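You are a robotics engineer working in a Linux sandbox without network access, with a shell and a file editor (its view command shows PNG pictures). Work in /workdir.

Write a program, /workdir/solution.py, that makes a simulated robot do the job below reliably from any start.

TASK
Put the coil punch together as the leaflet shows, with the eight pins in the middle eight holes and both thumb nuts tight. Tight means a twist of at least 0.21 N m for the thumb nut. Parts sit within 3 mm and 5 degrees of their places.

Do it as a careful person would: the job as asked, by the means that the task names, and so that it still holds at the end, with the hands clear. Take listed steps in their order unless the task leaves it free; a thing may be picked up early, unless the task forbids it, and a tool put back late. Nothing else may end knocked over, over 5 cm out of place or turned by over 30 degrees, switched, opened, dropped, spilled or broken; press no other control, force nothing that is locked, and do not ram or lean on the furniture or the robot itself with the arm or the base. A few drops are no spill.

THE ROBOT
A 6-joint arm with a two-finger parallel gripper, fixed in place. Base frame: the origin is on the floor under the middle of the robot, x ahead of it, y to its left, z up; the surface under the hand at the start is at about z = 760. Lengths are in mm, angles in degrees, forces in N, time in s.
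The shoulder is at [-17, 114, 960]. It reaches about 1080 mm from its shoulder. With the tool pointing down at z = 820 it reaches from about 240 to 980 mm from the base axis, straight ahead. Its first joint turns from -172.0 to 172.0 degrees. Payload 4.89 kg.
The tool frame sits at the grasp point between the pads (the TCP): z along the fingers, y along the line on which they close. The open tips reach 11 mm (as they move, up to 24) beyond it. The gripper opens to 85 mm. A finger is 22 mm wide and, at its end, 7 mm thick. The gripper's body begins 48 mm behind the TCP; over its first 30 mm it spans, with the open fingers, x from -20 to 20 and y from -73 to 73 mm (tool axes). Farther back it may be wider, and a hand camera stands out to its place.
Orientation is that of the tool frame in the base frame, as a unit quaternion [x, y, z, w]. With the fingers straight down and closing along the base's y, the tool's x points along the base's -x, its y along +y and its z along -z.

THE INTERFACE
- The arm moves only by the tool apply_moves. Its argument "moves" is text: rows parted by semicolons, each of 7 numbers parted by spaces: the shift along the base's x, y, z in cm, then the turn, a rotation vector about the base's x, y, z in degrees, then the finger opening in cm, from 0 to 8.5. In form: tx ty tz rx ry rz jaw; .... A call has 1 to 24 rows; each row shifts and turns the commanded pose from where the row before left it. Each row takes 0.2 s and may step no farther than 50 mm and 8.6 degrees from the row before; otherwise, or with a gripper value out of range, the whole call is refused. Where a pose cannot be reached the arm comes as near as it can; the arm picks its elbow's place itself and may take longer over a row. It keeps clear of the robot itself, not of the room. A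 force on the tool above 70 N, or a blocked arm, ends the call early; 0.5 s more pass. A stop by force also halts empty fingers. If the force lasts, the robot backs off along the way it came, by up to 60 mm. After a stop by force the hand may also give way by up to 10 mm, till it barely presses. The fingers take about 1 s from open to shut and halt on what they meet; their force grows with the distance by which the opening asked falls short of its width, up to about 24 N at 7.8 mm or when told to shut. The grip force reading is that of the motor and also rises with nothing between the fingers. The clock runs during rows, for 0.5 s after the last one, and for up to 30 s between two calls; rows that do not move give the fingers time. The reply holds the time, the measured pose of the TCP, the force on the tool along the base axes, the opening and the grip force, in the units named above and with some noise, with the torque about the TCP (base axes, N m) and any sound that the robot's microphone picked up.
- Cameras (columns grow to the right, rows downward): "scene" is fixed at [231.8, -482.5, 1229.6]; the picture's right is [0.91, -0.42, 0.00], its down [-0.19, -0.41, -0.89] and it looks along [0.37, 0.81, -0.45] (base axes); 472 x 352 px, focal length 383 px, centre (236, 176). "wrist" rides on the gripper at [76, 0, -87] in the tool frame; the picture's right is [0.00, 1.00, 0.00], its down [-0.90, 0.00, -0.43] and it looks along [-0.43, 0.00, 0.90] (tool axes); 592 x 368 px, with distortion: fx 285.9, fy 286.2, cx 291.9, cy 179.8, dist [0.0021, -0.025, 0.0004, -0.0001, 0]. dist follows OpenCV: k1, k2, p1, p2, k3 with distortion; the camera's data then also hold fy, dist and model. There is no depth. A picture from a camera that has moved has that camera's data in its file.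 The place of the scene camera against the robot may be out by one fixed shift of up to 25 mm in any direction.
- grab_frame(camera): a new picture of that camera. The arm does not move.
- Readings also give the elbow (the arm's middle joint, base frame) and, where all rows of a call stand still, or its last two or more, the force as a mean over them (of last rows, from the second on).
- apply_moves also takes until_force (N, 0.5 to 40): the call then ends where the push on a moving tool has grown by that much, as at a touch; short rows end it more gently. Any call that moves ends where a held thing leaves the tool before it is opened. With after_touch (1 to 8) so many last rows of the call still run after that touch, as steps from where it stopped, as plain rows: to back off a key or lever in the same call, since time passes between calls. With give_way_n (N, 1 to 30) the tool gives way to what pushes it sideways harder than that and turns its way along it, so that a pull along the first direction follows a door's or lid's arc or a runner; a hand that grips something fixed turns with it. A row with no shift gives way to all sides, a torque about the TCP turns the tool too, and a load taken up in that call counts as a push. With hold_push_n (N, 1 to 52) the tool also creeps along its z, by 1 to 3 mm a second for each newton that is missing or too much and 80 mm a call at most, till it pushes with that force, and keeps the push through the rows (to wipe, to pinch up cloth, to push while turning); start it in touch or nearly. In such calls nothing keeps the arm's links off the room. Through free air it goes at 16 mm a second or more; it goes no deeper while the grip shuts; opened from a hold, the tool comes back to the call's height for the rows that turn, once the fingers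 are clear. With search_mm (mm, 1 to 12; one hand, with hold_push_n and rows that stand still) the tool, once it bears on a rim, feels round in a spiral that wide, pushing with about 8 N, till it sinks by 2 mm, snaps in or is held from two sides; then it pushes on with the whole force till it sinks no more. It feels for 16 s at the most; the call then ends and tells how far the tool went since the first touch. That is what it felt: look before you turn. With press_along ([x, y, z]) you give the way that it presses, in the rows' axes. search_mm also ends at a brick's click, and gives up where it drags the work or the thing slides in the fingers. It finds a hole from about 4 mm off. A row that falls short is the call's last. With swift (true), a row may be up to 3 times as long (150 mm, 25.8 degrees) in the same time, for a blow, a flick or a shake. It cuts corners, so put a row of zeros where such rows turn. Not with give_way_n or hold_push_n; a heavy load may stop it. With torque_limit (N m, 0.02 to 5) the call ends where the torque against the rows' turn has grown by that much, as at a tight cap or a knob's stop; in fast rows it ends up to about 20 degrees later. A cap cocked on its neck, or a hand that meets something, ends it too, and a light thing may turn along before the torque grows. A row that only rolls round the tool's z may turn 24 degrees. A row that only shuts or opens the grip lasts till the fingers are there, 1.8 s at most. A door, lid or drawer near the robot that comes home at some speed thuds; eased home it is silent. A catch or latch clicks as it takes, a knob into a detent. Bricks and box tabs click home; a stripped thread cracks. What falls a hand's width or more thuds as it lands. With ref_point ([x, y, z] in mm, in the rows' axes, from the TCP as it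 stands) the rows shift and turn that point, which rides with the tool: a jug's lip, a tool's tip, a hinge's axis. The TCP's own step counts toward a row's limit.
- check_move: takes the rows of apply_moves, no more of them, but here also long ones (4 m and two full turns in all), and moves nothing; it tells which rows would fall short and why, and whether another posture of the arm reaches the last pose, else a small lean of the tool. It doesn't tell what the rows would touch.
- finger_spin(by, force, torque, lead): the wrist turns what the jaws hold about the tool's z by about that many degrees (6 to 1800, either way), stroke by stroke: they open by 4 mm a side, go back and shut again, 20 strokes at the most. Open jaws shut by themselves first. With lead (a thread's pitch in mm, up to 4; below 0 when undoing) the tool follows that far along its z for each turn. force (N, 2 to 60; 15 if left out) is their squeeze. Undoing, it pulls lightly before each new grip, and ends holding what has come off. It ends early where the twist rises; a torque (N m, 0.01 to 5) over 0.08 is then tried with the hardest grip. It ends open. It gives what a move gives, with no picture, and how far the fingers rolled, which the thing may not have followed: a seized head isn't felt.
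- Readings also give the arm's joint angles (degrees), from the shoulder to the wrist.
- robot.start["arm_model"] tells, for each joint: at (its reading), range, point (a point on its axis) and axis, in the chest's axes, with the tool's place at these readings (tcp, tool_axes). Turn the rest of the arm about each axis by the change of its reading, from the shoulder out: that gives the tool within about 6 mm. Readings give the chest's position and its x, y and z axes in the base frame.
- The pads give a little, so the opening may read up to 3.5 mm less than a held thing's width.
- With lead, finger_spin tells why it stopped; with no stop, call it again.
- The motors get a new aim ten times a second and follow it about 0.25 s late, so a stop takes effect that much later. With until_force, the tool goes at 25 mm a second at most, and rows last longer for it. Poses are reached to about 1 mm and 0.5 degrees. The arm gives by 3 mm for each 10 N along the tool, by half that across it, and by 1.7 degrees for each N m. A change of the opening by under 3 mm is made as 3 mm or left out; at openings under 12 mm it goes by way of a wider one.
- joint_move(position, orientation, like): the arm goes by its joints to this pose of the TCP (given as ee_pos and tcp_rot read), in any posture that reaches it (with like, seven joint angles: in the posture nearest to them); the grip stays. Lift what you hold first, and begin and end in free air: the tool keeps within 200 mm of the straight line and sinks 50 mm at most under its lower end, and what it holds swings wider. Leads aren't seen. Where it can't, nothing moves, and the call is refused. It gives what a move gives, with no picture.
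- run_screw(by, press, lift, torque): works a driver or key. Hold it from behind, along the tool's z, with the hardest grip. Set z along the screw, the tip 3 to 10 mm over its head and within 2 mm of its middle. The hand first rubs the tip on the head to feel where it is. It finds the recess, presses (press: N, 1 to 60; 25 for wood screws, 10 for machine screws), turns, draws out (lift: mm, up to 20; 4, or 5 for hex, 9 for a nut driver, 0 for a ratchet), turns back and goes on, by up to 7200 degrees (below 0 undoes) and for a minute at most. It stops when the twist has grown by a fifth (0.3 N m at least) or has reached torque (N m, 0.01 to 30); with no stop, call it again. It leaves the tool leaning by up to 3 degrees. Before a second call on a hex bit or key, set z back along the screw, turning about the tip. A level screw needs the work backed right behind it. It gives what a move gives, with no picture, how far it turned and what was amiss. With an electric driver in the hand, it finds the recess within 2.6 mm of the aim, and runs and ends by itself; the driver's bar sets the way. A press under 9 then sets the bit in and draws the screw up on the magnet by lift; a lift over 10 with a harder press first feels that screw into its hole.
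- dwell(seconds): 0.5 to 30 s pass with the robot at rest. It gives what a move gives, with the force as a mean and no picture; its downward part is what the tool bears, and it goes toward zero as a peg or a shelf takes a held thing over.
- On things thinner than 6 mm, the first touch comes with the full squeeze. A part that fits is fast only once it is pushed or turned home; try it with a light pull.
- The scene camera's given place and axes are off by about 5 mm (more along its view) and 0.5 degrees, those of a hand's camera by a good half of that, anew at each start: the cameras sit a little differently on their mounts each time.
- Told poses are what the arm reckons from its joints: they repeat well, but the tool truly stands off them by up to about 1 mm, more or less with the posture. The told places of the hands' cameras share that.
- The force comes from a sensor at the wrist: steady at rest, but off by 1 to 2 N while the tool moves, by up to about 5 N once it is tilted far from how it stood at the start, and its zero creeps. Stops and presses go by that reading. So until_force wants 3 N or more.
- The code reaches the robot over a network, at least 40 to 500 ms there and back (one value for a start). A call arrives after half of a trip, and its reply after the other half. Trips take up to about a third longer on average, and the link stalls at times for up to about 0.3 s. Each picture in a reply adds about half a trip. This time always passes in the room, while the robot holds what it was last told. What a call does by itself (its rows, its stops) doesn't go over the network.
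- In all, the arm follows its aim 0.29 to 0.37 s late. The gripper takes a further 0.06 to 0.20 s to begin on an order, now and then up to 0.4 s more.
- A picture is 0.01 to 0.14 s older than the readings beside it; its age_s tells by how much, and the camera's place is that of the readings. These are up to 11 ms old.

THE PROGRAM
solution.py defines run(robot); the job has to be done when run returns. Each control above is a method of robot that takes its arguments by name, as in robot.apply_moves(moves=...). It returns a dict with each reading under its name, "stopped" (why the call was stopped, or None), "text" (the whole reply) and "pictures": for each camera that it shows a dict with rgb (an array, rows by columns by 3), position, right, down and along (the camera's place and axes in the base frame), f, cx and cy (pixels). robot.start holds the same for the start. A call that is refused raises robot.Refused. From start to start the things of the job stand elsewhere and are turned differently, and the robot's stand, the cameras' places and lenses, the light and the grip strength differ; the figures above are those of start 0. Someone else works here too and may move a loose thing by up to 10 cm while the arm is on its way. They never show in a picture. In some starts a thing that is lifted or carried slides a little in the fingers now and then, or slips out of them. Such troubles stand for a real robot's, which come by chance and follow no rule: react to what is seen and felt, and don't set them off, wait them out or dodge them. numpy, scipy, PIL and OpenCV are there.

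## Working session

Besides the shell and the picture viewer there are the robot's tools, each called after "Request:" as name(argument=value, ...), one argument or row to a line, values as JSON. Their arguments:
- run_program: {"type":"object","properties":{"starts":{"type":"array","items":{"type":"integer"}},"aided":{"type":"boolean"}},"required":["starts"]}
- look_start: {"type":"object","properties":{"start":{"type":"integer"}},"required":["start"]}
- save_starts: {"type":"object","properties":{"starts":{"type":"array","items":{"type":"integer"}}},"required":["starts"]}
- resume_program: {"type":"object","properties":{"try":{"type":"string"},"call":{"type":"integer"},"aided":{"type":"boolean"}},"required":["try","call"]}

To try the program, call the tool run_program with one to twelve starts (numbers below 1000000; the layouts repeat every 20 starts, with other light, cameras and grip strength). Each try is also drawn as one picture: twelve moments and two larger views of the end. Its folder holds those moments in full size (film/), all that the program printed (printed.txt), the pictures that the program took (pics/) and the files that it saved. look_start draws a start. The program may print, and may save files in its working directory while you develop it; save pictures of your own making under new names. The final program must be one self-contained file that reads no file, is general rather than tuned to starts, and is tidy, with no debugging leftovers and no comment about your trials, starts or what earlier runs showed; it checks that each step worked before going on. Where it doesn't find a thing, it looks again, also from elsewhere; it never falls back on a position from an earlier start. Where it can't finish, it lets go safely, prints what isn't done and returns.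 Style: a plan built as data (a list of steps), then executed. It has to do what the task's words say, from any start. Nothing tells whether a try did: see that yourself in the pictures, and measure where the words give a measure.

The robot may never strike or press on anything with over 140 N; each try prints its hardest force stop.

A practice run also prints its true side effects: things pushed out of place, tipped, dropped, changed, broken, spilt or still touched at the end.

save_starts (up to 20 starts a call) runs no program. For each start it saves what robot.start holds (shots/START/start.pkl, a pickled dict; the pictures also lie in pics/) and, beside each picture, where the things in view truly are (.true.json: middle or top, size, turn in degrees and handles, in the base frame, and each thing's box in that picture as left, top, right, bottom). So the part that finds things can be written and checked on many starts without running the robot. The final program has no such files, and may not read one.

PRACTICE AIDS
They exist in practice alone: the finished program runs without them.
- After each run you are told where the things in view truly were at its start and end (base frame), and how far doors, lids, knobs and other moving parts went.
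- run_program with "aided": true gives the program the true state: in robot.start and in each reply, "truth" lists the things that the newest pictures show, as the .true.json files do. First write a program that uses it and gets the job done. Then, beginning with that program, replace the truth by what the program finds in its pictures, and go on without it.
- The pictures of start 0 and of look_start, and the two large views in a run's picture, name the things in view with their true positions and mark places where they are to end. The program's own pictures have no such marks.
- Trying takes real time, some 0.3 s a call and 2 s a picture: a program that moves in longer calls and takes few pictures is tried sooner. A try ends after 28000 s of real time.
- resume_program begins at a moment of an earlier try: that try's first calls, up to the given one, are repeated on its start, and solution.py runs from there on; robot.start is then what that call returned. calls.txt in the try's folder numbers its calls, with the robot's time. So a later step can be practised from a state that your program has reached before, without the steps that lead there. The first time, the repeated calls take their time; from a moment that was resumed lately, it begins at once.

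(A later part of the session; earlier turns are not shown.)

```bash
cd /workdir && cat src/c_view.py src/d_find.py
```

```text
# ---------------------------------------------------------------- pictures

def told_pose(picture):
    T = np.eye(4)
    axes = np.array([picture["right"], picture["down"], picture["along"]], float).T
    T[:3, :3] = Rotation.from_matrix(axes).as_matrix()
    T[:3, 3] = picture["position"]
    return T


def ramp(value, low, high):
    return np.clip((value - low) / (high - low), 0, 1).astype(np.float32)


def sample(image, uv, how=cv2.INTER_LINEAR):
    """The image's values at a two-dimensional array of pixel positions."""
    uv = uv.astype(np.float32)
    return cv2.remap(image, uv[..., 0], uv[..., 1], how, borderMode=cv2.BORDER_REPLICATE)


class View:
    """A picture of the hand camera. `fix` is the calibrated error of the camera's told pose."""

    def __init__(self, picture, fix, tool, opening):
        self.rgb = np.asarray(picture["rgb"], np.float32)
        self.told, self.tool, self.opening = told_pose(picture), tool, opening
        self.load = None        # what the fingers hold
        self.focal = np.array([picture["f"], picture.get("fy", picture["f"])])
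        self.centre = np.array([picture["cx"], picture["cy"]])
        self.dist = np.array(picture.get("dist", np.zeros(5)), float)
        self.pose = self.told @ fix

    @property
    def eye(self):
        return self.pose[:3, 3]

    def project(self, points):
        q = (points - self.eye) @ self.pose[:3, :3]
        depth = np.maximum(q[..., 2], 1e-3)
        x, y = np.clip(q[..., 0] / depth, -1.4, 1.4), np.clip(q[..., 1] / depth, -1.0, 1.0)
        k1, k2, p1, p2, k3 = self.dist
        r = x * x + y * y
        gain = 1 + r * (k1 + r * (k2 + r * k3))
        bent = np.stack([x * gain + 2 * p1 * x * y + p2 * (r + 2 * x * x),
                         y * gain + p1 * (r + 2 * y * y) + 2 * p2 * x * y], -1)
        return bent * self.focal + self.centre

    def inside(self, uv, margin=3):
        return ((uv > margin) & (uv < np.array(self.rgb.shape[1::-1]) - 1 - margin)).all(-1)

    def pixel(self, uv):
        """Row and column of the nearest pixels."""
        return np.clip(np.rint(uv[..., ::-1]), 0, np.array(self.rgb.shape[:2]) - 1).astype(np.int32)

    def rays(self, uv):
        lens = np.array([[self.focal[0], 0, self.centre[0]], [0, self.focal[1], self.centre[1]], [0, 0, 1]])
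        flat = cv2.undistortPoints(np.asarray(uv, float).reshape(-1, 1, 2), lens, self.dist)[:, 0]
        return np.c_[flat, np.ones(len(flat))] @ self.pose[:3, :3].T

    def on_level(self, uv, z):
        rays = self.rays(uv)
        return self.eye + rays * ((z - self.eye[2]) / np.minimum(rays[:, 2], -1e-3))[:, None]

    def hidden_by(self, T, solids, points, grow):
        back = inv(T)
        eye = apply(back, self.eye)
        rays = apply(back, points) - eye
        return np.any([solid.cuts(eye, rays, grow) for solid in solids], axis=0)

    def shows(self, points, things=(), slack=0.8):
        """Which points lie in the picture, clear of the fingers, of their load and of these things."""
        seen = self.inside(self.project(points))
        covers = [(self.tool, hand(self.opening)[3:])]
        covers += [(thing.pose, thing.kind.solids) for thing in (self.load, *things) if thing]
        for T, solids in covers:
            seen[seen] = ~self.hidden_by(T, solids, points[seen], slack)
        return seen

    @cached_property
    def fingers(self):
        """The pixels on and next to the fingers."""
        height, width = self.rgb.shape[:2]
        rays = self.rays(grid(np.arange(2, height + 2, 4), np.arange(2, width + 2, 4))[:, ::-1])
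        mask = self.hidden_by(self.tool, hand(self.opening)[3:], self.eye + 500 * rays, 4)
        return np.kron(mask.reshape(-(-height // 4), -1), np.ones((4, 4), bool))

    @cached_property
    def balanced(self):
        """The picture with the cloth on the table made white."""
        pixels = self.rgb[::4, ::4].reshape(-1, 3) + 1
        bright, pale = pixels.max(1), pixels.min(1) / pixels.max(1)
        cloth = (pale > 0.75) & (bright < 250) & (bright > 0.6 * np.percentile(bright, 90))
        white = np.median(pixels[cloth], 0) if cloth.sum() > 100 else np.full(3, np.percentile(bright, 90))
        return cv2.GaussianBlur(self.rgb, (0, 0), 0.6) / white.astype(np.float32)

    @cached_property
    def colours(self):
        """For each colour, how well every pixel has it, from 0 to 1."""
        hue, saturation, value = cv2.split(cv2.cvtColor(self.balanced, cv2.COLOR_RGB2HSV))
        vivid = ramp(saturation, 0.22, 0.4) * ramp(value * saturation, 0.04, 0.09)

        def near(middle, half):
            return vivid * ramp(abs(wrap(hue - middle)), half + 3, half - 3)

        around = cv2.morphologyEx(value, cv2.MORPH_CLOSE, np.ones((41, 41), np.uint8)) + 0.02
        close_by = cv2.morphologyEx(value, cv2.MORPH_CLOSE, np.ones((15, 15), np.uint8)) + 0.02
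        return {"red": near(0, 14), "brown": near(25, 10), "yellow": near(52, 16), "green": near(130, 35),
                "blue": near(205, 22), "vivid": vivid * ramp(saturation, 0.35, 0.45),
                "dark": ramp(value / around, 0.75, 0.45) * (1 - vivid),
                "hole": ramp(value / close_by, 0.85, 0.55) * ramp(close_by, 0.4, 0.55),
                "white": ramp(value, 0.45, 0.6) * ramp(saturation, 0.25, 0.15), "black": ramp(value, 0.35, 0.25)}

    @cached_property
    def slopes(self):
        """Per pixel, relative to brightness: the colour's structure tensor and the grey's gradient."""
        smooth = cv2.GaussianBlur(self.rgb, (0, 0), 0.9)
        scale = 8 * (smooth.mean(2, keepdims=True) + 25)
        dx, dy = cv2.Sobel(smooth, -1, 1, 0) / scale, cv2.Sobel(smooth, -1, 0, 1) / scale
        return np.dstack([(dx * dx).mean(2), (dx * dy).mean(2), (dy * dy).mean(2), dx.mean(2), dy.mean(2)])


# ---------------------------------------------------------------- fitting edges

@dataclass
class Fit:
    pose: np.ndarray
    support: float      # share of the visible edge samples that lie on an edge of the picture
    count: int          # visible samples

    def good(self, support=0.5, count=20):
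        return self.support >= support and self.count >= count


class Outline:
    """The edge samples of a kind at a pose that a view shows, with their normals in the picture."""

    def __init__(self, view, kind, T, others=()):
        edges = kind.seen_from(apply(inv(T), view.eye))
        world = apply(T, edges[:, :3])
        keep = view.shows(world, others) & ~view.hidden_by(T, kind.solids, world, -0.7)
        edges, world = edges[keep], world[keep]
        self.view, self.points, self.hole = view, edges[:, :3], edges[:, 6] > 0
        self.uv = view.project(world)
        along = view.project(world + 0.1 * edges[:, 3:6] @ T[:3, :3].T) - self.uv
        self.along = along / (np.linalg.norm(along, axis=1, keepdims=True) + 1e-9)
        self.normal = self.along[:, ::-1] * [-1, 1]

    def jacobian(self, T, pivot):
        """Pixels per step of the part's six freedoms."""
        steps = [self.view.project(apply(nudged(T, step, pivot), self.points)) for step in 0.05 * np.eye(6)]
        return (np.stack(steps, -1) - self.uv[..., None]) / 0.05

    def response(self, uv):
        """How much of an edge of the right direction each sample meets at these pixels, from 0 to 1."""
        rows, columns = np.moveaxis(self.view.pixel(uv), -1, 0)
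        xx, xy, yy, gx, gy = np.moveaxis(self.view.slopes[rows, columns], -1, 0)
        nx, ny = self.normal.T.astype(np.float32)
        across = np.maximum(xx * nx * nx + 2 * xy * nx * ny + yy * ny * ny, 0)
        strength = np.where(self.hole, gx * nx + gy * ny, np.sqrt(across))
        strength = np.maximum(strength - 0.7 * np.sqrt(np.maximum(xx + yy - across, 0)), 0)
        return strength / (strength + 0.05)

    def match(self, reach):
        """Seeks the edge along each normal. Gives the offsets in pixels and where there is one."""
        offsets = span(reach + 1.5, 0.25)
        uv = self.uv[:, None] + self.normal[:, None] * offsets[:, None]
        profile = np.mean([sample(self.view.rgb, uv + side * self.along[:, None], cv2.INTER_CUBIC)
                           for side in (-0.7, 0, 0.7)], axis=0)
        slope = 4 * ndimage.gaussian_filter1d(profile, 2, axis=1, order=1)
        slope = np.where(self.hole[:, None], slope.mean(2), np.sqrt((slope ** 2).mean(2)))
        a, b, c = slope[:, :-2], slope[:, 1:-1], slope[:, 2:]
        peaks = (b > a) & (b >= c) & (b > 1.5 + 0.015 * profile.mean((1, 2))[:, None])
        peaks &= abs(offsets[1:-1]) <= reach
        best = (peaks * np.sqrt(abs(b)) * np.exp(-(offsets[1:-1] / reach) ** 2)).argmax(1)
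        a, b, c, found = (table[np.arange(len(best)), best] for table in (a, b, c, peaks))
        return offsets[best + 1] + 0.125 * (a - c) / np.minimum(a - 2 * b + c, -1e-6), found


def outlines(views, kind, T, others=()):
    every = (Outline(view, kind, T, others) for view in views)
    return [outline for outline in every if len(outline.uv) >= 4]


def sweep(views, kind, T, ranges, others=(), pivot=SAME):
    """Tries all poses within the ranges of the six freedoms, and gives the one that meets most edges."""
    seen = outlines(views, kind, T, others)
    if not seen:
        return T
    jacobians = [outline.jacobian(T, pivot) for outline in seen]
    gain = np.percentile(np.linalg.norm(np.vstack(jacobians), axis=1), 80, axis=0)
    step = np.minimum(1.5 / np.maximum(gain, 1e-3), 3.0)
    while np.prod(2 * np.ceil(np.asarray(ranges) / step) + 1) > 12000:
        step *= 1.1
    trials = grid(*map(span, ranges, step)).astype(np.float32)
    score = 0
    for outline, J in zip(seen, jacobians):
        flat, uv = J.reshape(-1, 6).T.astype(np.float32), outline.uv.astype(np.float32)
        score += np.concatenate([outline.response(uv + (some @ flat).reshape(len(some), -1, 2)).sum(1)
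                                 for some in np.array_split(trials, len(trials) // 500 + 1)])
    far = (trials / np.maximum(ranges, 1e-3)) ** 2
    return nudged(T, trials[np.argmax(score * (1 - 0.04 * far.sum(1)))], pivot)


def robust_step(J, miss, at, spread, scale):
    """The step that best explains the misses; `at` is the way come so far from the prior."""
    prior = np.diag(1 / np.maximum(spread, 1e-4) ** 2)
    step = np.zeros(len(at))
    for _ in range(5):
        weight = 1 / (1 + ((miss - J @ step) / scale) ** 2) ** 2 / 0.5 ** 2
        step = np.linalg.solve(J.T @ (J * weight[:, None]) + prior, J.T @ (miss * weight) - prior @ at)
    return step


def refine(views, kind, T, spread, others=(), pivot=SAME, prior=None):
    """Fits the pose to the edges nearby; `spread` is how far each freedom may be from the prior."""
    prior = T if prior is None else prior
    for reach in (3.0, 2.5, 1.5, 1.5):
        seen = outlines(views, kind, T, others)
        if not seen:
            return Fit(T, 0.0, 0)
        miss, found = map(np.concatenate, zip(*[outline.match(reach) for outline in seen]))
        J = np.vstack([np.einsum("nc,nck->nk", o.normal, o.jacobian(T, pivot)) for o in seen])
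        at = six_of(inv(prior @ pivot) @ T @ pivot)
        step = robust_step(J[found], miss[found], at, np.asarray(spread, float), reach / 2)
        T = nudged(T, step, pivot)
    return Fit(T, float(np.mean(found & (abs(miss - J @ step) < 0.7))), len(miss))


def measure(views, kind, T, reach, swing=0.0, others=(), lift=0.4):
    """Measures a thing that stands upright within `reach` mm and `swing` degrees of a pose."""
    swing = swing if len(kind.yaws) > 1 else 0.0
    T = sweep(views, kind, T, (reach, reach, 0, 0, 0, swing), others)
    return refine(views, kind, T, (3, 3, lift, 0, 0, 3 if swing else 0), others)


def calibrate(views, T, fix):
    """Fits the error of the camera's mount along with the base's pose. Gives both."""
    spread = np.array([5, 5, 0, 0, 0, 3, 4, 4, 4, 0.6, 0.6, 0.6])
    alone = [refine([view], BASE, sweep([view], BASE, T, (13, 13, 0, 0, 0, 2)), (5, 5, 5, 1, 1, 3))
             for view in views]
    usable = [(view, fit.pose) for view, fit in zip(views, alone) if fit.good(0.55, 120)]
    if len(usable) < 3:
        raise Trouble("the base is not seen well enough to calibrate the camera")
    spots = [Outline(view, BASE, found) for view, found in usable]

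    def pixels(change):
        for view in views:
            view.pose = view.told @ fix @ motion(change[6:])
        return np.concatenate([o.view.project(apply(T @ motion(change[:6]), o.points)).ravel() for o in spots])

    seen, change = np.concatenate([o.uv.ravel() for o in spots]), np.zeros(12)
    for scale in (30, 5, 1, 0.5):
        now = pixels(change)
        J = np.stack([pixels(change + step) - now for step in 0.01 * np.eye(12)], 1) / 0.01
        change = change + robust_step(J, seen - now, change, spread, scale)
    if np.median(abs(seen - pixels(change))) > 0.6:
        raise Trouble("the views of the base do not agree")
    return fix @ motion(change[6:]), T @ motion(change[:6])


# ---------------------------------------------------------------- the leaflet

def sheet_points(step, margin=0.0):
    """Points of the leaflet on its sheet, and in the frame of its foot on the table."""
    width, height = SHEET_SIZE
    flat = grid(span(width / 2 + margin - step, step), np.arange(step / 2, height + margin, step))
    lean = np.radians(SHEET_LEAN)
    return flat, np.c_[flat[:, 0], flat[:, 1] * np.sin(lean), flat[:, 1] * np.cos(lean)]


def find_leaflet(views, middle, reach, step, swing, count):
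    """Correlates the layout of the drawings with the pictures. Gives the best pose and its score."""
    flat, points = sheet_points(count)
    ink = np.any([(abs(flat - box[:2]) < box[2:]).all(1) for box in DRAWINGS], axis=0).astype(np.float32)
    shifts = grid(span(reach[0], step), span(reach[1], step), [0])
    best = (middle, -1.0)
    lights = [cv2.GaussianBlur(np.minimum(view.balanced.min(2), 1), (0, 0), 2.5) for view in views]
    for angle in span(swing, step / 3):
        T = middle @ pose(yaw=angle)
        world = apply(T, points)
        total = np.zeros((len(shifts), len(points)), np.float32)
        weight = np.zeros_like(total)
        for view, light in zip(views, lights):
            uv = view.project(world + shifts[:, None])
            seen = view.inside(uv) & ~view.fingers[tuple(np.moveaxis(view.pixel(uv), -1, 0))]
            total += seen * sample(light, uv)
            weight += seen
        seen = weight > 0
        n = np.maximum(seen.sum(1, keepdims=True), 1)
        light = total / np.maximum(weight, 1)
        light, dark = seen * (light - light.sum(1, keepdims=True) / n), seen * (ink - (seen @ ink)[:, None] / n)
        score = -(light * dark).sum(1) / np.sqrt((light ** 2).sum(1) * (dark ** 2).sum(1) + 1e-6)
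        score *= np.sqrt(seen.mean(1))
        if score.max() > best[1]:
            best = (shifted(T, shifts[score.argmax()]), float(score.max()))
    return best


def leaflet_thing(T):
    """The leaflet as an obstacle: the sheet, and the room of its stand behind it."""
    width, height = SHEET_SIZE
    lean = np.radians(SHEET_LEAN)
    levels = np.linspace(0, height, 21)
    stairs = [Box(both(width / 2), (a * np.sin(lean), b * np.sin(lean) + 8), (a * np.cos(lean), b * np.cos(lean)))
              for a, b in zip(levels, levels[1:])]
    return Thing(Kind("leaflet", stairs + [Box(both(width / 2), (0, 190), (0, 3))], []), T)

# ---------------------------------------------------------------- finding things

class Map:
    """Pictures laid out on a level plane, over a window of the table."""
    CELL = 2.0

    def __init__(self, views, low, high, leaflet):
        self.views, self.low, self.leaflet = views, np.array(low, float), leaflet
        axes = [np.arange(a, b, self.CELL) for a, b in zip(low, high)]
        self.xy = grid(*axes).reshape(len(axes[0]), len(axes[1]), 2)

    @cached_property
    def weights(self):
        """How much each view counts in each cell: most where it looks straight down."""
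        coarse = self.xy[::4, ::4]
        points = np.c_[coarse.reshape(-1, 2), np.full(coarse[..., 0].size, TABLE + 14)]
        out = []
        for view in self.views:
            rays = points - view.eye
            seen = view.shows(points, slack=4) & ~behind_leaflet(self.leaflet, view.eye, points)
            weight = seen * (rays[:, 2] ** 2 / (rays ** 2).sum(1)) ** 6 * (300 / rays[:, 2]) ** 2
            weight = weight.reshape(coarse.shape[:2]).astype(np.float32)
            weight = cv2.blur(cv2.erode(weight, np.ones((3, 3))), (2, 2))
            out.append(np.kron(weight, np.ones((4, 4), np.float32))[:len(self.xy), :self.xy.shape[1]])
        return out

    def layers(self, colour, height):
        """For each view that adds to the map: its weights, and the colour on the plane at that height."""
        points = np.dstack([self.xy, np.full(self.xy.shape[:2], TABLE + height)])
        for view, weight in zip(self.views, self.weights):
            if weight.any():
                window = ndimage.find_objects((weight > 0).astype(np.uint8))[0]
                layer = np.zeros_like(weight)
                layer[window] = sample(view.colours[colour], view.project(points[window]))
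                yield weight, layer

    def blend(self, colour, height):
        total = sum(weight * layer for weight, layer in self.layers(colour, height))
        return np.float32(total / (sum(self.weights) + 1e-9))

    def floor(self, things):
        """The points of bare table, and those with something on them that is none of these things."""
        xy = self.xy[::2, ::2].reshape(-1, 2)
        points = np.c_[xy, np.full(len(xy), TABLE + 2)]
        votes = np.zeros((len(xy), 3))
        for view, weight in zip(self.views, self.weights):
            weight = weight[::2, ::2].ravel()
            cells = np.flatnonzero(weight > 0)
            cells = cells[view.shows(points[cells], things, slack=5)]
            pixels = tuple(view.pixel(view.project(points[cells])).T)
            marked = np.maximum(view.colours["vivid"], view.colours["black"])[pixels]
            votes[cells] += weight[cells, None] * np.c_[view.colours["white"][pixels], marked, np.ones(len(cells))]
        for thing in things:
            votes[thing.covers(xy, 8)] = 0
        bare, foreign = (votes[:, :2] > 0.5 * votes[:, 2:]).T
        foreign = ndimage.binary_opening(foreign.reshape(self.xy[::2, ::2].shape[:2]), np.ones((2, 2))).ravel()
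        return xy[bare], xy[foreign], xy[votes[:, 2] > 0]

    def stencil(self, kind, yaw):
        """Adds up the colour where the kind has it, and takes off what lies around."""
        offsets = span(kind.radius + 14, self.CELL)
        xy = grid(offsets, offsets).reshape(len(offsets), -1, 2) @ pose(yaw=yaw)[:2, :2]
        on = kind.covers(xy)
        off = kind.covers(xy, 13) & ~kind.covers(xy, 5)
        for patch in kind.bare:
            on, off = on & ~patch.covers(xy), off | patch.covers(xy, -3)
        if kind.colour == "hole":
            gap = np.min([np.hypot(xy[..., 0] - x, xy[..., 1]) for x in (*HOLES, *POSTS)], axis=0)
            on, off = gap < 3, (gap > 5.5) & kind.covers(xy, -3)
        return np.float32(on / on.sum() - off / off.sum())

    def candidates(self, kind, taken, count):
        """The likeliest poses of a kind, away from the things already known."""
        layer = self.blend(kind.colour, kind.rests[0] + kind.level)
        for thing in taken:
            layer[thing.covers(self.xy, 4)] = 0
        yaws = np.arange(*kind.yaws) if len(kind.yaws) > 1 else kind.yaws
        best, heading = np.full(layer.shape, -1, np.float32), np.zeros(layer.shape)
        for yaw in yaws:
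            score = cv2.filter2D(layer, -1, self.stencil(kind, yaw), borderType=cv2.BORDER_CONSTANT)
            heading[score > best] = yaw
            best = np.maximum(best, score)
        for _ in range(count):
            cell = np.unravel_index(best.argmax(), best.shape)
            if best[cell] < 0.25:
                return
            yield pose(*self.xy[cell], TABLE, heading[cell]), float(best[cell])
            best[np.linalg.norm(self.xy - self.xy[cell], axis=-1) < 25] = 0

    def best_views(self, kind, T):
        points = apply(T, kind.skin[::7])
        merit = [view.shows(points, slack=2).mean() ** 3 / np.linalg.norm(view.eye - T[:3, 3]) ** 3
                 for view in self.views]
        return [self.views[i] for i in np.argsort(merit)[::-1][:2] if merit[i] > 0.4 * max(merit)]

    def find(self, kind, taken=(), count=1):
        """Up to `count` things of a kind, each confirmed by its edges."""
        found = []
        for T, score in self.candidates(kind, taken, count + 2):
            views = self.best_views(kind, T)
            flips = (0, 180) if kind in (STRIPPER, CARRIER, BASE) else (0,)
            fits = [measure(views, kind, T @ pose(z=rest, yaw=flip), 10, 5, lift=2)
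                    for rest in kind.rests for flip in flips] if views else []
            fit = max(fits, key=lambda f: f.support, default=None)
            if fit and fit.good(0.45):
                fit.pose[2, 3] = TABLE + min(kind.rests, key=lambda rest: abs(TABLE + rest - fit.pose[2, 3]))
                found.append((fit.support * score, Thing(kind, fit.pose)))
        things = []
        for _, thing in sorted(found, key=lambda entry: -entry[0]):
            if len(things) < count and all(apart(thing.pose, other.pose) > kind.radius for other in things):
                things.append(thing)
        return things


def behind_leaflet(leaflet, eye, points, margin=12):
    """Which points the leaflet hides from the eye, or has right behind them."""
    back = inv(leaflet.pose @ turn(x=90 - SHEET_LEAN))
    eye, points = apply(back, eye), apply(back, points)
    share = eye[2] / (eye[2] - points[:, 2] + 1e-9)
    x, y, _ = (eye + (points - eye) * share[:, None]).T
    return ((share > 0) & (share < 1.02) & (abs(x) < SHEET_SIZE[0] / 2 + margin)
            & (y > 0) & (y < SHEET_SIZE[1] + margin))
```

```bash
cd /workdir && cat src/e_arm.py src/f_bench.py
```

```text
# ---------------------------------------------------------------- the arm

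class Chain:
    """The arm's kinematics, to tell in advance which poses it reaches."""

    def __init__(self, start):
        model, used = start["arm_model"], [0, 1, 3, 4, 5, 6]
        chest = np.eye(4)
        chest[:3, :3], chest[:3, 3] = np.array(start["chest axes"]).T, start["chest position"]
        self.home = np.array(model["at"])[used]
        self.limits = np.array(model["range"])[used] + [8, -8]
        self.limits[2, 0] += 12
        self.points = apply(chest, np.array(model["point"])[used])
        self.axes = np.array(model["axis"])[used] @ chest[:3, :3].T
        tool = np.eye(4)
        tool[:3, :3], tool[:3, 3] = np.array(model["tool_axes"]).T, model["tcp"]
        self.tool = chest @ tool

    def forward(self, joints):
        """The tool's pose, and the points and axes of the joints."""
        T, points, axes = np.eye(4), [], []
        for point, axis, angle in zip(self.points, self.axes, joints - self.home):
            points.append(apply(T, point))
            axes.append(T[:3, :3] @ axis)
            step = turn(*axis * angle)
            step[:3, 3] = point - step[:3, :3] @ point
            T = T @ step
        return T @ self.tool, np.array(points), np.array(axes)

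    def azimuth(self, T):
        return np.degrees(np.arctan2(*(T[:2, 3] - self.points[0, :2])[::-1]))

    def solve(self, T):
        """The joints for a pose, elbow up and with room to spare, or None."""
        joints = self.home.copy()
        swing = self.azimuth(T) - self.azimuth(self.tool)
        joints[0] += swing
        joints[5] += swing - wrap(yaw_of(T) - yaw_of(self.tool))
        for _ in range(25):
            now, points, axes = self.forward(joints)
            miss = np.r_[T[:3, 3] - now[:3, 3], 300 * np.radians(rotvec(T[:3, :3] @ now[:3, :3].T))]
            if np.linalg.norm(miss) < 0.5:
                joints[5] = wrap(joints[5])
                within = (joints > self.limits[:, 0]) & (joints < self.limits[:, 1])
                return joints if within.all() else None
            J = np.r_[np.cross(axes, now[:3, 3] - points).T, 300 * axes.T]
            step = np.degrees(np.linalg.solve(J.T @ J + 100 * np.eye(6), J.T @ miss))
            joints += step / max(1, abs(step).max() / 25)
            joints[2] = max(joints[2], 5)
        return None

    def between(self, A, B, step, swing):
        """Poses from A to B. The tool turns the way round that its last joint allows."""
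        yaw = wrap(yaw_of(B) - yaw_of(A))
        if abs(yaw) > 10:
            rolls = [wrap(self.home[5] + self.azimuth(T) - self.azimuth(self.tool) - yaw_of(T) + yaw_of(self.tool))
                     if joints is None else joints[5] for T in (A, B) for joints in [self.solve(T)]]
            wanted = self.azimuth(B) - self.azimuth(A) - (rolls[1] - rolls[0])
            yaw += 360 * np.round((wanted - yaw) / 360)
        lean = rotvec(pose(yaw=-yaw) @ B @ inv(A))
        shift = B[:3, 3] - A[:3, 3]
        n = int(max(1, np.ceil(np.linalg.norm(shift) / step), np.ceil(np.hypot(yaw, np.linalg.norm(lean)) / swing)))
        poses = [pose(yaw=s * yaw) @ turn(*s * lean) @ A for s in np.arange(1, n + 1) / n]
        for i, T in enumerate(poses):
            T[:3, 3] = A[:3, 3] + shift * (i + 1) / n
        return poses

    def through(self, start, goals, step=40.0):
        poses = [start]
        for goal in goals:
            poses += self.between(poses[-1], goal, step, 8.0)
        return poses[1:]

    def reaches(self, *poses):
        return all(self.solve(T) is not None for T in poses)

    def drawn_in(self, T, distance):
        """The pose, that much nearer to the robot."""
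        outward = np.r_[T[:2, 3] - self.points[0, :2], 0]
        return shifted(T, -distance * outward / np.linalg.norm(outward))

    def within_reach(self, T):
        """The nearest pose toward the robot that the arm reaches."""
        nearer = (self.drawn_in(T, distance) for distance in range(0, 300, 15))
        return next((near for near in nearer if self.reaches(near)), T)


class Arm:
    """Moves the tool to poses, and takes pictures."""

    def __init__(self, robot):
        self.robot, self.chain = robot, Chain(robot.start)
        self.read(robot.start)
        self.aim, self.jaw = self.pose, min(self.opening, 85.0)
        self.first_mount = inv(self.pose) @ told_pose(robot.start["pictures"]["wrist"])
        self.mounts, self.fix = [np.zeros(6)], SAME

    def read(self, reply):
        self.reply = reply
        self.pose = np.eye(4)
        self.pose[:3, :3] = Rotation.from_quat(reply["tcp_rot"]).as_matrix()
        self.pose[:3, 3] = reply["ee_pos"]
        self.force, self.torque = np.array(reply["wrist_force"]), np.array(reply["wrist_torque"])
        self.opening = reply["width"]

    def rows(self, poses):
        steps = [np.r_[(B[:3, 3] - A[:3, 3]) / 10, rotvec(B @ inv(A)), self.jaw / 10]
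                 for A, B in zip([self.aim] + poses, poses)]
        return "; ".join(" ".join(f"{value:.4f}" for value in step) for step in steps)

    def can_follow(self, poses):
        some = poses[::-1][::len(poses) // 24 + 1][::-1]
        return not self.robot.check_move(moves=self.rows(some)).get("would fall short")

    def follow(self, poses, jaw=None, rest=0, **options):
        """Runs through the poses, a row each. Tells whether it got to the end."""
        self.jaw = self.jaw if jaw is None else float(np.clip(jaw, 0, 85))
        poses = poses + [poses[-1] if poses else self.aim] * rest
        for first in range(0, len(poses), 24):
            some = poses[first:first + 24]
            self.read(self.robot.apply_moves(moves=self.rows(some), **options))
            self.aim = some[-1]
            miss = six_of(inv(self.aim) @ self.pose)
            if self.reply["stopped"] or np.linalg.norm(miss[:3]) > 8 or np.linalg.norm(miss[3:]) > 3:
                self.aim = self.pose
                return False
        return True

    def move(self, *goals, step=40.0, **options):
        return self.follow(self.chain.through(self.aim, goals, step), **options)

    def rise(self, height, **options):
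        return self.move(raised(self.aim, height), **options)

    def grip(self, opening):
        self.follow([], jaw=opening, rest=3)

    def settle(self, goal, point=(0, 0, 0), across=0.6, height=1.0, heading=1.0):
        """Brings a point of the tool's frame to where the goal has it, within these tolerances.

        The arm ignores tiny corrections, and lands a little differently after each larger one. So it
        steps aside and comes back, aiming off by its mean error, till it happens to land well.
        """
        self.move(goal)
        errors = []
        for _ in range(10):
            if (abs(rotvec(goal @ inv(self.pose))) < (0.45, 0.45, heading)).all():
                break
            errors.append(rotvec(self.pose @ inv(self.aim)))
            aim = turn(*-np.mean(errors, axis=0)) @ goal
            aim[:3, 3] = self.aim[:3, 3]
            self.follow([aim @ pose(yaw=1.2), aim], rest=1)
        errors = []
        for attempt in range(24):
            miss = apply(goal, point) - apply(self.pose, point)
            if np.hypot(*miss[:2]) < across * (1 + attempt / 20) and abs(miss[2]) < height * (1 + attempt / 20):
                break
            errors.append(self.aim[:3, 3] + miss)
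            aim = self.aim.copy()
            aim[:3, 3] = np.mean(errors, axis=0)
            self.follow([shifted(aim, [1.5, 1.5, 1.5]), aim], rest=1)

    def view(self):
        picture = self.robot.grab_frame(camera="wrist")["pictures"]["wrist"]
        told = told_pose(picture)
        self.mounts.append(six_of(inv(self.first_mount) @ inv(self.pose) @ told))
        mount = self.first_mount @ motion(np.median(self.mounts, axis=0))
        return View(picture, self.fix, told @ inv(mount), self.opening)


# ---------------------------------------------------------------- the bench

STOCK = {BASE: 1, TRAY: 1, BLOCK: 1, CARRIER: 1, STRIPPER: 1, BAR: 1, STOP: 1, NUT: 2, SPRING: 2}


class Bench:
    """What is known of the table: the leaflet, the things of the job, bare cloth and foreign things."""

    def __init__(self, leaflet):
        self.leaflet, self.things = leaflet, []
        self.bare, self.foreign = np.zeros((0, 2)), np.zeros((0, 2))

    def all_of(self, kind):
        return [thing for thing in self.things if thing.kind is kind]

    @property
    def base(self):
        return self.all_of(BASE)[0]

    def loose(self, kind):
        return [thing for thing in self.all_of(kind) if thing not in self.base.riders]

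    def others(self, thing):
        """The things that may hide a part of this one."""
        return [other for other in self.things
                if other is not thing and apart(other.pose, thing.pose) < other.kind.radius + thing.kind.radius + 80]

    def add(self, thing):
        self.things.append(thing)
        if thing.kind is BLOCK:
            thing.riders = [Thing(PIN, thing.pose @ pose(x, y, 4)) for x, y in NESTS]
            self.things += thing.riders

    def take_stock(self, chart):
        """Adds the things that are still missing, and tells whether all are there now."""
        for kind, count in STOCK.items():
            for thing in chart.find(kind, self.things, count - len(self.all_of(kind))):
                self.add(thing)
        return all(len(self.all_of(kind)) == count for kind, count in STOCK.items())

    def note_floor(self, chart):
        bare, foreign, seen = chart.floor(self.things)
        if len(seen):
            fresh = cKDTree(seen)
            self.bare, self.foreign = (np.vstack([old[fresh.query(old)[0] > 3], new])
                                       for old, new in ((self.bare, bare), (self.foreign, foreign)))

    def obstacles(self, without=()):
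        points = [thing.skin for thing in self.things + [self.leaflet] if thing not in without]
        points += [np.c_[self.foreign, np.full(len(self.foreign), TABLE + z)] for z in (4, 12, 20)]
        return cKDTree(np.vstack(points), balanced_tree=False)


def gap(obstacles, points, poses, most=30.0):
    """How near these points of the tool's frame come to an obstacle, at any of the poses."""
    moved = np.vstack([apply(T, points) for T in poses])
    return min(most, obstacles.query(moved, distance_upper_bound=most)[0].min())


# ---------------------------------------------------------------- grips

@dataclass(eq=False)
class Grip:
    tool: np.ndarray        # the tool's pose in the part's frame
    width: float
    opening: float          # before taking and after letting go
    cost: float


def grips(width, tips, spots=((0, 0),), yaws=(0, 180), leans=(0,), room=12.0, cost=0.0):
    """Grips with the fingertips at that height. At yaw 0 the fingers close along the part's y."""
    return [Grip(pose(x, y, tips + 5 + 11 * abs(np.sin(np.radians(lean))), yaw) @ DOWN @ turn(y=lean)
                 @ pose(z=5 - fingertip(width)), width, width + room, cost + abs(lean) / 5)
            for x, y in spots for yaw in yaws for lean in leans]


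ROUND = tuple(range(0, 360, 20))
LEANS = (0, -15, 15, -30, 30, -45, 45)
HANDLE = [(0, -72.5)]

# For each part: the turns that leave it the same, the grips to fit it with, and those that merely move it.
TURNS = {TRAY: (0,), STOP: (0, 180), STRIPPER: (0,), CARRIER: (0,), BAR: (0, 180),
         SPRING: ROUND, NUT: ROUND, PIN: ROUND}
GRIPS = {TRAY: grips(13, 9, HANDLE, (-90,), room=16) + grips(13, 9, HANDLE, (90,), room=16, cost=15),
         STOP: grips(20, 5, yaws=(90, -90)),
         STRIPPER: grips(34, -1), CARRIER: grips(34, 1), BAR: grips(28, 8),
         SPRING: grips(18, 13, yaws=ROUND[::2]), NUT: grips(30, 3, yaws=ROUND[::2]),
         PIN: grips(11, 42.5, [(3, 0)], (180,)) + grips(11, 42.5, [(3, 0)], (0,), cost=5)}
MOVING_GRIPS = {
    TRAY: grips(13, 9, HANDLE, (90, -90), LEANS, room=16)
    + grips(3, 7, [(73, 0), (-73, 0), (73, 35), (-73, 35), (73, -35), (-73, -35)], (90, -90), LEANS, 18, 8)
    + grips(3, 7, [(0, 55), (50, 55), (-50, 55), (45, -55), (-45, -55)], (0, 180), LEANS, 18, 8),
    STOP: grips(20, 5, yaws=(90, -90), leans=LEANS) + grips(56, 5, leans=LEANS, cost=6),
    STRIPPER: grips(34, 1, leans=LEANS), CARRIER: grips(34, 1, leans=LEANS), BAR: grips(28, 8, leans=LEANS),
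    SPRING: grips(18, 7, yaws=(0,), leans=LEANS), NUT: grips(30, 3, yaws=(0,), leans=LEANS)}
```

```bash
cd /workdir && cat src/g_hand.py src/h_work.py; cat build.sh dev_log.py lg show.py
```

```text
# ---------------------------------------------------------------- looking, carrying, taking and letting go

OVERHEAD = TABLE + 360      # the hand passes over everything here, the leaflet too
CARRY = TABLE + 150         # what is carried passes over the posts here
LOOK = 70.0                 # a part is measured from this far above its grip


def overlook(point):
    """A tool pose from which the camera looks down at a point of the table."""
    radius, azimuth = np.hypot(*point), np.degrees(np.arctan2(point[1], point[0]))
    reach = np.clip(radius - 35, 380, 780)
    lean = max(0.0, np.degrees(np.arctan2(radius - reach + 76, 445)) - 14)
    return pose(yaw=azimuth) @ pose(reach, 0, OVERHEAD) @ DOWN @ turn(y=-0.8 * lean)


class Hand:
    """The arm at the bench."""

    def __init__(self, robot):
        self.arm = Arm(robot)
        self.chain = self.arm.chain
        self.bench = None
        self.held = self.grip = self.hold = None        # `hold` is the held thing's pose in the tool's frame

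    # -- moving

    def body(self):
        """Points on the hand and its load, in the tool's frame."""
        points = hand_skin(round(self.arm.jaw))
        return np.vstack([points, apply(self.hold, self.held.kind.skin)]) if self.held else points

    def ways(self, goal, points):
        """Waypoints to the goal: straight if it is near, else over the top and ever wider round the leaflet."""
        start = self.arm.aim
        if apart(start, goal) < 90 and angle_between(start, goal) < 30:
            yield [goal]
        for level in (CARRY, CARRY + 60, OVERHEAD - 60):
            ends = [self.chain.within_reach(raised(T, max(0.0, level - apply(T, points)[:, 2].min())))
                    for T in (start, goal)]
            yield ends + [goal]
            for detour in (70, 140, 220):
                inner = [self.chain.drawn_in(T, min(detour, max(0, np.hypot(*T[:2, 3]) - 450))) for T in ends]
                yield [ends[0], *inner, ends[1], goal]

    def travel(self, goal):
        points = self.body()[::2]
        obstacles = self.bench.obstacles(without=[self.held])
        margin = min(18.0, 0.8 * gap(obstacles, points, [self.arm.aim, goal]))
        for way in self.ways(goal, points):
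            poses = self.chain.through(self.arm.aim, way)
            if (gap(obstacles, points, self.chain.through(self.arm.aim, way, 20)) >= margin
                    and self.chain.reaches(*poses[::2]) and self.arm.can_follow(poses)):
                arrived = self.arm.follow(poses, rest=1)
                self.check_hold()
                if not arrived:
                    raise Trouble(f"the arm stopped on its way ({self.arm.reply['stopped']})")
                return
        raise Trouble("there is no free way for the hand")

    def strain(self, poses, opening, obstacles):
        """The cost of these poses of the empty hand, or None if one is out of reach or too tight."""
        joints = []
        for T in poses:
            joints.append(self.chain.solve(T))
            if joints[-1] is None:
                return None
        room = gap(obstacles, hand_skin(round(opening)), poses)
        if room < 5:
            return None
        return 150 / room + abs(joints[0][5]) / 30 + max(0.0, 45 - joints[-1][2]) / 4

    # -- looking

    def view(self):
        view = self.arm.view()
        if self.held:
            self.held.pose = view.tool @ self.hold
            view.load = copy(self.held)
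        return view

    def chart(self, views, middle, half):
        return Map(views, np.subtract(middle, half), np.add(middle, half), self.bench.leaflet)

    def find_leaflet(self):
        self.arm.move(raised(self.arm.aim, OVERHEAD - self.arm.aim[2, 3]), jaw=85)
        views = []
        for azimuth in (12, -20, 40, -5, 25):
            self.arm.move(pose(yaw=azimuth) @ pose(460, 0, OVERHEAD) @ DOWN @ turn(y=-42), rest=1)
            views.append(self.view())
            T, score = find_leaflet(views, pose(850, 100, TABLE, -90), (300, 750), 20, 26, 18)
            T, score = find_leaflet(views, T, (40, 30), 5, 10, 10)
            if score > 0.5 - 0.04 * len(views):
                self.bench = Bench(leaflet_thing(T))
                return
        raise Trouble("the leaflet is not to be seen")

    def overview(self, offset=(0, 0)):
        """Pictures of the whole table, which runs to both sides of the leaflet."""
        x, y = self.bench.leaflet.pose[:2, 3]
        views = []
        for i, side in enumerate((130, -130, -390, -650)):
            for ahead in (470, 720, 970)[::1 - 2 * (i % 2)]:
                if ahead < x or side < -150:
                    self.arm.move(overlook(np.add((ahead, y + side), offset)), rest=1)
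                    views.append(self.view())
        return views

    def whole_chart(self, views):
        return self.chart(views, (725, self.bench.leaflet.pose[1, 3] - 185), (475, 665))

    def calibrate(self):
        """Looks at the base with the hand turned three ways and moved aside, to find the camera's true mount."""
        base = self.bench.base
        above = self.chain.within_reach(pose(*base.pose[:2, 3], TABLE + 250, self.chain.azimuth(base.pose)) @ DOWN)
        above = self.chain.drawn_in(above, 30)
        views = []
        for T in (above @ pose(yaw=-90), above, raised(above @ pose(50, 40), 30), above @ pose(yaw=90)):
            self.travel(T)
            views.append(self.view())
        self.arm.fix, T = calibrate(views, base.pose, self.arm.fix)
        base.move_to(T)
        return views

    def sight(self, thing, views, reach=12.0, swing=5.0):
        """Measures a thing near its known pose. Tells whether it is there."""
        fit = measure(views, thing.kind, thing.pose, reach, swing, self.bench.others(thing), lift=0.7)
        if fit.good(0.5):
            thing.move_to(fit.pose)
        return fit.good(0.5)

    def search(self, thing):
        """Seeks a thing that is not where it was: round that place first, then all over the table."""
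        middle, views = thing.pose[:2, 3], []
        known = [other for other in self.bench.things if other is not thing and other not in thing.riders]
        for offset in ((0, 0), (-70, 70), (-70, -70), None):
            if offset:
                self.travel(overlook(middle + offset))
                views.append(self.view())
                chart = self.chart(views, middle, thing.kind.radius + 150)
            else:
                chart = self.whole_chart(self.overview())
            for found in chart.find(thing.kind, [other for other in known if other.kind is thing.kind]):
                thing.move_to(found.pose)
                return
        raise Trouble(f"the {thing.kind.name} is not to be found")

    # -- taking and letting go

    def check_hold(self):
        if self.held and self.arm.opening < max(self.grip.width - 5, 0.8):
            thing, self.held = self.held, None
            thing.pose = self.arm.pose @ self.hold
            raise Trouble(f"the {thing.kind.name} has slipped out of the fingers")

    def taking(self, thing, grip, obstacles):
        """The cheapest turn of a thing for this grip, as (cost, turn), or None."""
        options = []
        for yaw in TURNS[thing.kind]:
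            T = thing.pose @ pose(yaw=yaw) @ grip.tool
            cost = self.strain([T, raised(T, LOOK / 2), raised(T, LOOK)], grip.opening, obstacles)
            if cost is not None:
                options.append((cost, yaw))
        return min(options, default=None)

    def choose(self, thing, options):
        """The best of the (cost, grip, plan) options whose grip can be had where the thing lies, or None."""
        obstacles = self.bench.obstacles(without=[thing])
        best = None
        for cost, grip, plan in sorted(options, key=lambda option: option[0]):
            if best and cost > best[0] - 5:
                break
            take = self.taking(thing, grip, obstacles)
            if take and (not best or cost + take[0] < best[0]):
                best = (cost + take[0], take[1], grip, plan)
                if len(TURNS[thing.kind]) > 2:
                    break
        if best:
            thing.pose = thing.pose @ pose(yaw=best[1])
        return best and best[2:]

    def approach(self, thing, grip):
        """Looks at a thing from above its grip. Tells whether it lies as the grip was chosen for."""
        before = thing.pose
        self.travel(raised(thing.pose @ grip.tool, LOOK))
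        self.arm.grip(grip.opening)
        if not self.sight(thing, [self.view()]):
            self.search(thing)
            return False
        return apart(before, thing.pose) < 8 and angle_between(before, thing.pose) < 4

    def take(self, thing, grip):
        goal = thing.pose @ grip.tool
        self.arm.settle(raised(goal, 35), across=0.4, height=0.6, heading=0.3)
        if not (self.arm.rise(-15, step=15) and self.arm.rise(-20, step=2.5, until_force=6)):
            self.arm.rise(LOOK)
            raise Trouble(f"the fingers met something on their way to the {thing.kind.name}")
        self.arm.grip(0)
        if not -4.5 < self.arm.opening - grip.width < 2.5:
            self.arm.grip(grip.opening)
            self.arm.rise(LOOK)
            raise Trouble(f"the fingers did not close on the {thing.kind.name}")
        for other in self.bench.things:
            other.riders = [rider for rider in other.riders if rider is not thing]
        self.held, self.grip = thing, grip
        self.hold = inv(self.arm.pose) @ thing.pose
        self.hold[1, 3] = inv(grip.tool)[1, 3]

    def lift(self, height=LOOK):
        self.arm.move(raised(self.arm.aim, min(height, 30)), step=8)
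        if height > 30:
            self.arm.rise(height - 30)
        self.check_hold()

    def weigh_up(self, view):
        """Measures how the thing sits in the fingers, where it may have slid or swung."""
        view = copy(view)
        view.load = None
        kind, T = self.held.kind, view.tool @ self.hold
        pads = inv(self.hold) @ pose(z=fingertip(self.grip.width) - 6)
        yaw = 0.5 if len(kind.yaws) > 1 else 0.0
        fit = refine([view], kind, T, (0.7, 0.7, 0.4, 0.4, 0.7, yaw), pivot=pads)
        if not fit.good(0.7):
            slid = sweep([view], kind, T, (8, 0, 8, 0, 14, 0), pivot=pads)
            other = refine([view], kind, slid, (2, 0.7, 2, 0.4, 3, yaw), pivot=pads)
            fit = other if other.support > fit.support + 0.05 else fit
        if not fit.good(0.45, 15):
            raise Trouble(f"the {kind.name} cannot be made out in the fingers")
        self.hold = inv(view.tool) @ fit.pose

    def let_go(self, rise=LOOK):
        thing, self.held = self.held, None
        thing.pose = self.arm.pose @ self.hold
        self.arm.grip(self.grip.opening)
        self.arm.move(self.chain.within_reach(raised(self.arm.aim, rise)), step=20, rest=1)

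    def set_down(self, place):
        """Stands the held thing on the table."""
        thing = self.held
        self.travel(raised(place @ inv(self.hold), LOOK))
        self.weigh_up(self.view())
        self.arm.move(raised(place @ inv(self.hold), LOOK))
        if not self.arm.move(raised(place @ inv(self.hold), 5), step=5, until_force=6):
            self.lift()
            raise Trouble(f"something is in the way where the {thing.kind.name} was to be put down")
        self.arm.rise(-7, step=1, until_force=3)
        self.let_go()
        thing.pose = place
        if not self.sight(thing, [self.view()]):
            self.search(thing)


# ---------------------------------------------------------------- the work

@dataclass
class Step:
    name: str
    action: object
    kind: Kind = None
    seat: np.ndarray = None     # the part's place in the base's frame
    mouth: float = POST_TOP     # height of its underside where it meets post, dowel or hole
    guides: tuple = ((0, 0),)   # where on its underside they meet


class Fitter(Hand):
    """Carries out the steps."""

    def survey(self, step):
        if not self.bench:
            self.find_leaflet()
        views = self.overview()
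        chart = self.whole_chart(views)
        if not self.bench.take_stock(chart):
            chart = self.whole_chart(views + self.overview((-60, 110)))
            if not self.bench.take_stock(chart):
                raise Trouble("not all the parts are to be seen")
        self.bench.note_floor(chart)
        self.calibrate()

    def seating(self, step):
        """The grips with which the hand can bring a part to its seat, as options for `choose`."""
        base = self.bench.base
        obstacles = self.bench.obstacles(without=[base, *base.riders, *self.bench.all_of(step.kind)])
        for grip in GRIPS[step.kind]:
            T = base.pose @ step.seat @ grip.tool
            cost = self.strain([T, raised(T, step.mouth - step.seat[2, 3] + 25)], grip.opening, obstacles)
            if cost is not None:
                yield cost + grip.cost, grip, None

    def fetch(self, step):
        """Takes a part for the step, with a grip that serves at its seat."""
        for _ in range(5):
            thing = min(self.bench.loose(step.kind), key=lambda part: apart(part.pose, self.bench.base.pose))
            choice = self.choose(thing, self.seating(step))
            if not choice:
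                raise Trouble(f"there is no grip for the {thing.kind.name}")
            if self.approach(thing, choice[0]):
                self.take(thing, choice[0])
                self.lift()
                return
        raise Trouble(f"the {step.kind.name} cannot be taken")

    def aim_at(self, step):
        """Looks at the base and at the held part from beside the seat. Gives the seat's pose."""
        base = self.bench.base
        target = self.bench.all_of(CARRIER)[0] if step.kind is PIN else base
        above = raised(base.pose @ step.seat, step.mouth - step.seat[2, 3] + (12 if step.kind is PIN else 25))
        stand = above @ inv(self.hold)
        if step.kind is not PIN:
            obstacles = self.bench.obstacles(without=[self.held])
            stand = raised(stand, max(0.0, CARRY - above[2, 3]))
            middle = (inv(stand) @ base.pose)[:2, 3]
            sides = [stand @ pose(np.clip(middle[0] + 25, -60, 60), y) for y in both(55)]
            stand = max(sides, key=lambda T: self.chain.reaches(T) * gap(obstacles, self.body(), [T])
                        - 0.05 * apart(T, base.pose))
        self.travel(stand)
        view = self.view()
        self.weigh_up(view)
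        if not self.sight(target, [view], 6 if step.kind is PIN else 12):
            self.search(base)
            raise Trouble("the base has moved")
        if step.kind is PIN:
            return target.pose @ pose(step.seat[0, 3], 0, -29)
        return base.pose @ step.seat

    def bring_over(self, step, seat):
        """Holds the part right above its mouth."""
        mouth = raised(seat, step.mouth - step.seat[2, 3]) @ inv(self.hold)
        self.arm.move(raised(mouth, min(25.0, self.arm.aim[2, 3] - mouth[2, 3]) if step.kind is not STOP else 100))
        self.arm.settle(raised(mouth, 3), self.hold[:3, 3], 0.2, heading=0.08 if step.kind.radius > 100 else 0.3)

    def thread_on(self, step):
        """Lowers the held part past its mouth. Gives its seat."""
        for _ in range(5):
            seat = self.aim_at(step)
            self.bring_over(step, seat)
            if self.arm.rise(-9, step=1, until_force=4 if step.kind is PIN else 7):
                return seat
            self.lift(10)
        raise Trouble(f"the {step.kind.name} does not go on")

    def put_on(self, step):
        if not self.held:
            self.fetch(step)
        thing = self.held
        seat = self.thread_on(step)
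        for _ in range(4):
            left = (self.arm.pose @ self.hold)[2, 3] - seat[2, 3]
            if left < 4 or self.arm.rise(3 - left, step=4, until_force=8):
                break
        self.arm.rise(-5, step=1, until_force=3)
        self.let_go()
        self.confirm(thing, step)

    def confirm(self, thing, step):
        base = self.bench.base
        seat = base.pose @ step.seat
        thing.pose = seat
        fit = refine([self.view()], thing.kind, seat, (1, 1, 2, 0.5, 0.5, 0.5), self.bench.others(thing))
        print(step.name, six_of(inv(seat) @ fit.pose).round(2), round(fit.support, 2), fit.count)
        base.riders.append(thing)


PLATE = tuple((x, 0) for x in POSTS)
PLAN = [
    Step("find the parts", Fitter.survey),
    Step("paper stop on the dowels", Fitter.put_on, STOP, pose(DOWEL_X, -32, DECK), DECK + 14, ((0, -16), (0, 16))),
    Step("stripper plate on the posts", Fitter.put_on, STRIPPER, pose(0, ROW, 43), guides=PLATE),
    *[Step(f"spring {n} on its post", Fitter.put_on, SPRING, pose(x, ROW, 49)) for n, x in enumerate(POSTS, 1)],
    Step("pin carrier on the springs", Fitter.put_on, CARRIER, pose(0, ROW, 74), guides=PLATE),
    *[Step(f"pin {n} in its hole", Fitter.put_on, PIN, pose(x, ROW, 45), 86) for n, x in enumerate(HOLES[2:10], 1)],
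    Step("pressure bar on the posts", Fitter.put_on, BAR, pose(0, ROW, 86), guides=PLATE),
]


def run(robot):
    fitter = Fitter(robot)
    for step in PLAN:
        step.action(fitter, step)
#!/bin/sh
cd /workdir; cat src/*.py > core.py; cat core.py $@ > solution.py

import pickle,time,traceback,sys
np.set_printoptions(precision=2,suppress=True,linewidth=200)
LOG=open('log.txt','w'); VIEWS=[]; NCALL=[0]; FITTER=[None]
def log(*a): print(f'[{NCALL[0]}]',*a,file=LOG,flush=True)
def _wrap(owner,name,after=None,before=None):
    g=globals(); f=getattr(owner,name) if owner else g[name]
    def w(*a,**k):
        if before: before(*a,**k)
        r=f(*a,**k)
        if after: after(r,*a,**k)
        return r
    if owner: setattr(owner,name,w)
    else: g[name]=w
def _v(v,*a):
    v.n=len(VIEWS); VIEWS.append(v); log('view',v.n)
    h=FITTER[0]
    pickle.dump(dict(v=(v.rgb.astype(np.uint8),v.told,v.tool,v.opening,h.arm.fix),load=v.load and (v.load.kind.name,v.load.pose),things=[(t.kind.name,t.pose) for t in h.bench.things] if h.bench else [],leaf=h.bench and h.bench.leaflet.pose),open(f'v{v.n:03d}.pkl','wb'))
_wrap(Hand,'view',_v)
_wrap(Hand,'__init__',lambda r,s,*a:FITTER.__setitem__(0,s))
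def _f(r,s,poses,jaw=None,rest=0,**o):
    if o or not r or not poses: log('  move',len(poses),o,'OK' if r else 'STOP '+str(s.reply['stopped']).replace('the force on the tool changed by as much as was asked','F').replace('stopped in ','')[:70],'z %.1f'%(s.pose[2,3]-TABLE),'F',s.force.round(1),'M',s.torque,'w',s.opening)
_wrap(Arm,'follow',_f)
_wrap(Arm,'settle',lambda r,s,goal,point=(0,0,0),*a,**k:log('  settle',(apply(goal,point)-apply(s.pose,point)).ravel(),rotvec(goal@inv(s.pose))))
def _r(r,views,kind,T,spread,others=(),pivot=SAME,prior=None):
    if sys._getframe(3).f_code.co_name not in('find','<listcomp>','calibrate'):
        log('  fit',sys._getframe(2).f_code.co_name,kind.name,[getattr(v,'n',0) for v in views],'d',six_of(inv(T@pivot)@r.pose@pivot),'at',r.pose[:3,3].round(1),round(yaw_of(r.pose),2),'sup %.2f/%d'%(r.support,r.count))
_wrap(None,'refine',_r)
_wrap(None,'calibrate',lambda r,*a:log('calib',six_of(r[0]),r[1][:3,3],yaw_of(r[1])))
_wrap(None,'find_leaflet',lambda r,*a:log('leaflet',r[0][:2,3],round(yaw_of(r[0])),round(r[1],2)))
_wrap(Trouble,'__init__',before=lambda s,m:log('TROUBLE',m))
class _Robot:
    def __init__(s,r): s.r=r; s.start=r.start; s.Refused=r.Refused
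    def __getattr__(s,n):
        def f(**k):
            NCALL[0]+=1; r=getattr(s.r,n)(**k); t=r.get('text','')
            if n=='check_move' and 'every row is in reach' not in t: log('check',r)
            if n=='finger_spin': log('spin',k,r['stopped'],r['ee_pos'],r['width'],r['wrist_force'],t[:t.find('time_s')][:300])
            for w in ('thud','click','crack'):
                if w in t: log('SOUND',w)
            return r
        return f
for _s in PLAN:
    def _mk(a):
        def w(f,s): log('== ',s.name,'t=%.0f cpu=%.0f'%(f.arm.reply['time_s'],time.process_time())); return a(f,s)
        return w
    _s.action=_mk(_s.action)
_run=run
def run(robot):
    try: _run(_Robot(robot))
    except Exception: log(traceback.format_exc()); print('CRASH',traceback.format_exc()[-300:])
#!/bin/sh
grep -v '\] view\|move 0 {} OK' /workdir/runs/$1*/log.txt | sed 's/^[^[]*\[/[/; s/  */ /g; s/\[ /[/g; s/ \]/]/g; s/.until_force.: //' | cut -c1-200
from devlib import *
KINDS={k.name:k for k in (BASE,TRAY,STOP,STRIPPER,CARRIER,BAR,SPRING,NUT,PIN,BLOCK)}
def rundir(r): return glob.glob(f'/workdir/runs/{r}*')[0]
def load(r,n):
    d=pickle.load(open(f'{rundir(r)}/v{n:03d}.pkl','rb')); v=mkview(*d['v'])
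    if d['load']: v.load=Thing(KINDS[d['load'][0]],d['load'][1])
    v.things=[Thing(KINDS[k],T) for k,T in d['things']]; v.leaf=d['leaf']
    return v
if __name__=='__main__':
    r=sys.argv[1]; sc=float(sys.argv[2]); nc=int(sys.argv[3]); crop=eval(sys.argv[4]) or (0,592,0,368); ims=[]
    for a in sys.argv[5:]:
        v=load(r,int(a.rstrip('o')))
        if a.endswith('o'):
            im=overlay(v,[],sc); 
            for t in v.things:
                w=copy(v); own=v.load and np.allclose(t.pose,v.load.pose)
                if own: w.load=None
                o=Outline(w,t.kind,t.pose,[x for x in v.things if x is not t and not(own)])
                for u in (o.uv+.5)*sc-.5: cv2.circle(im,tuple(np.round(u).astype(int).tolist()),1,(255,0,255),-1)
        else: im=overlay(v,[],sc)
        im=im[int(crop[2]*sc):int(crop[3]*sc),int(crop[0]*sc):int(crop[1]*sc)].copy(); cv2.putText(im,a,(4,16),0,.5,(255,0,0),2); ims.append(im)
    tile(ims,nc)
```

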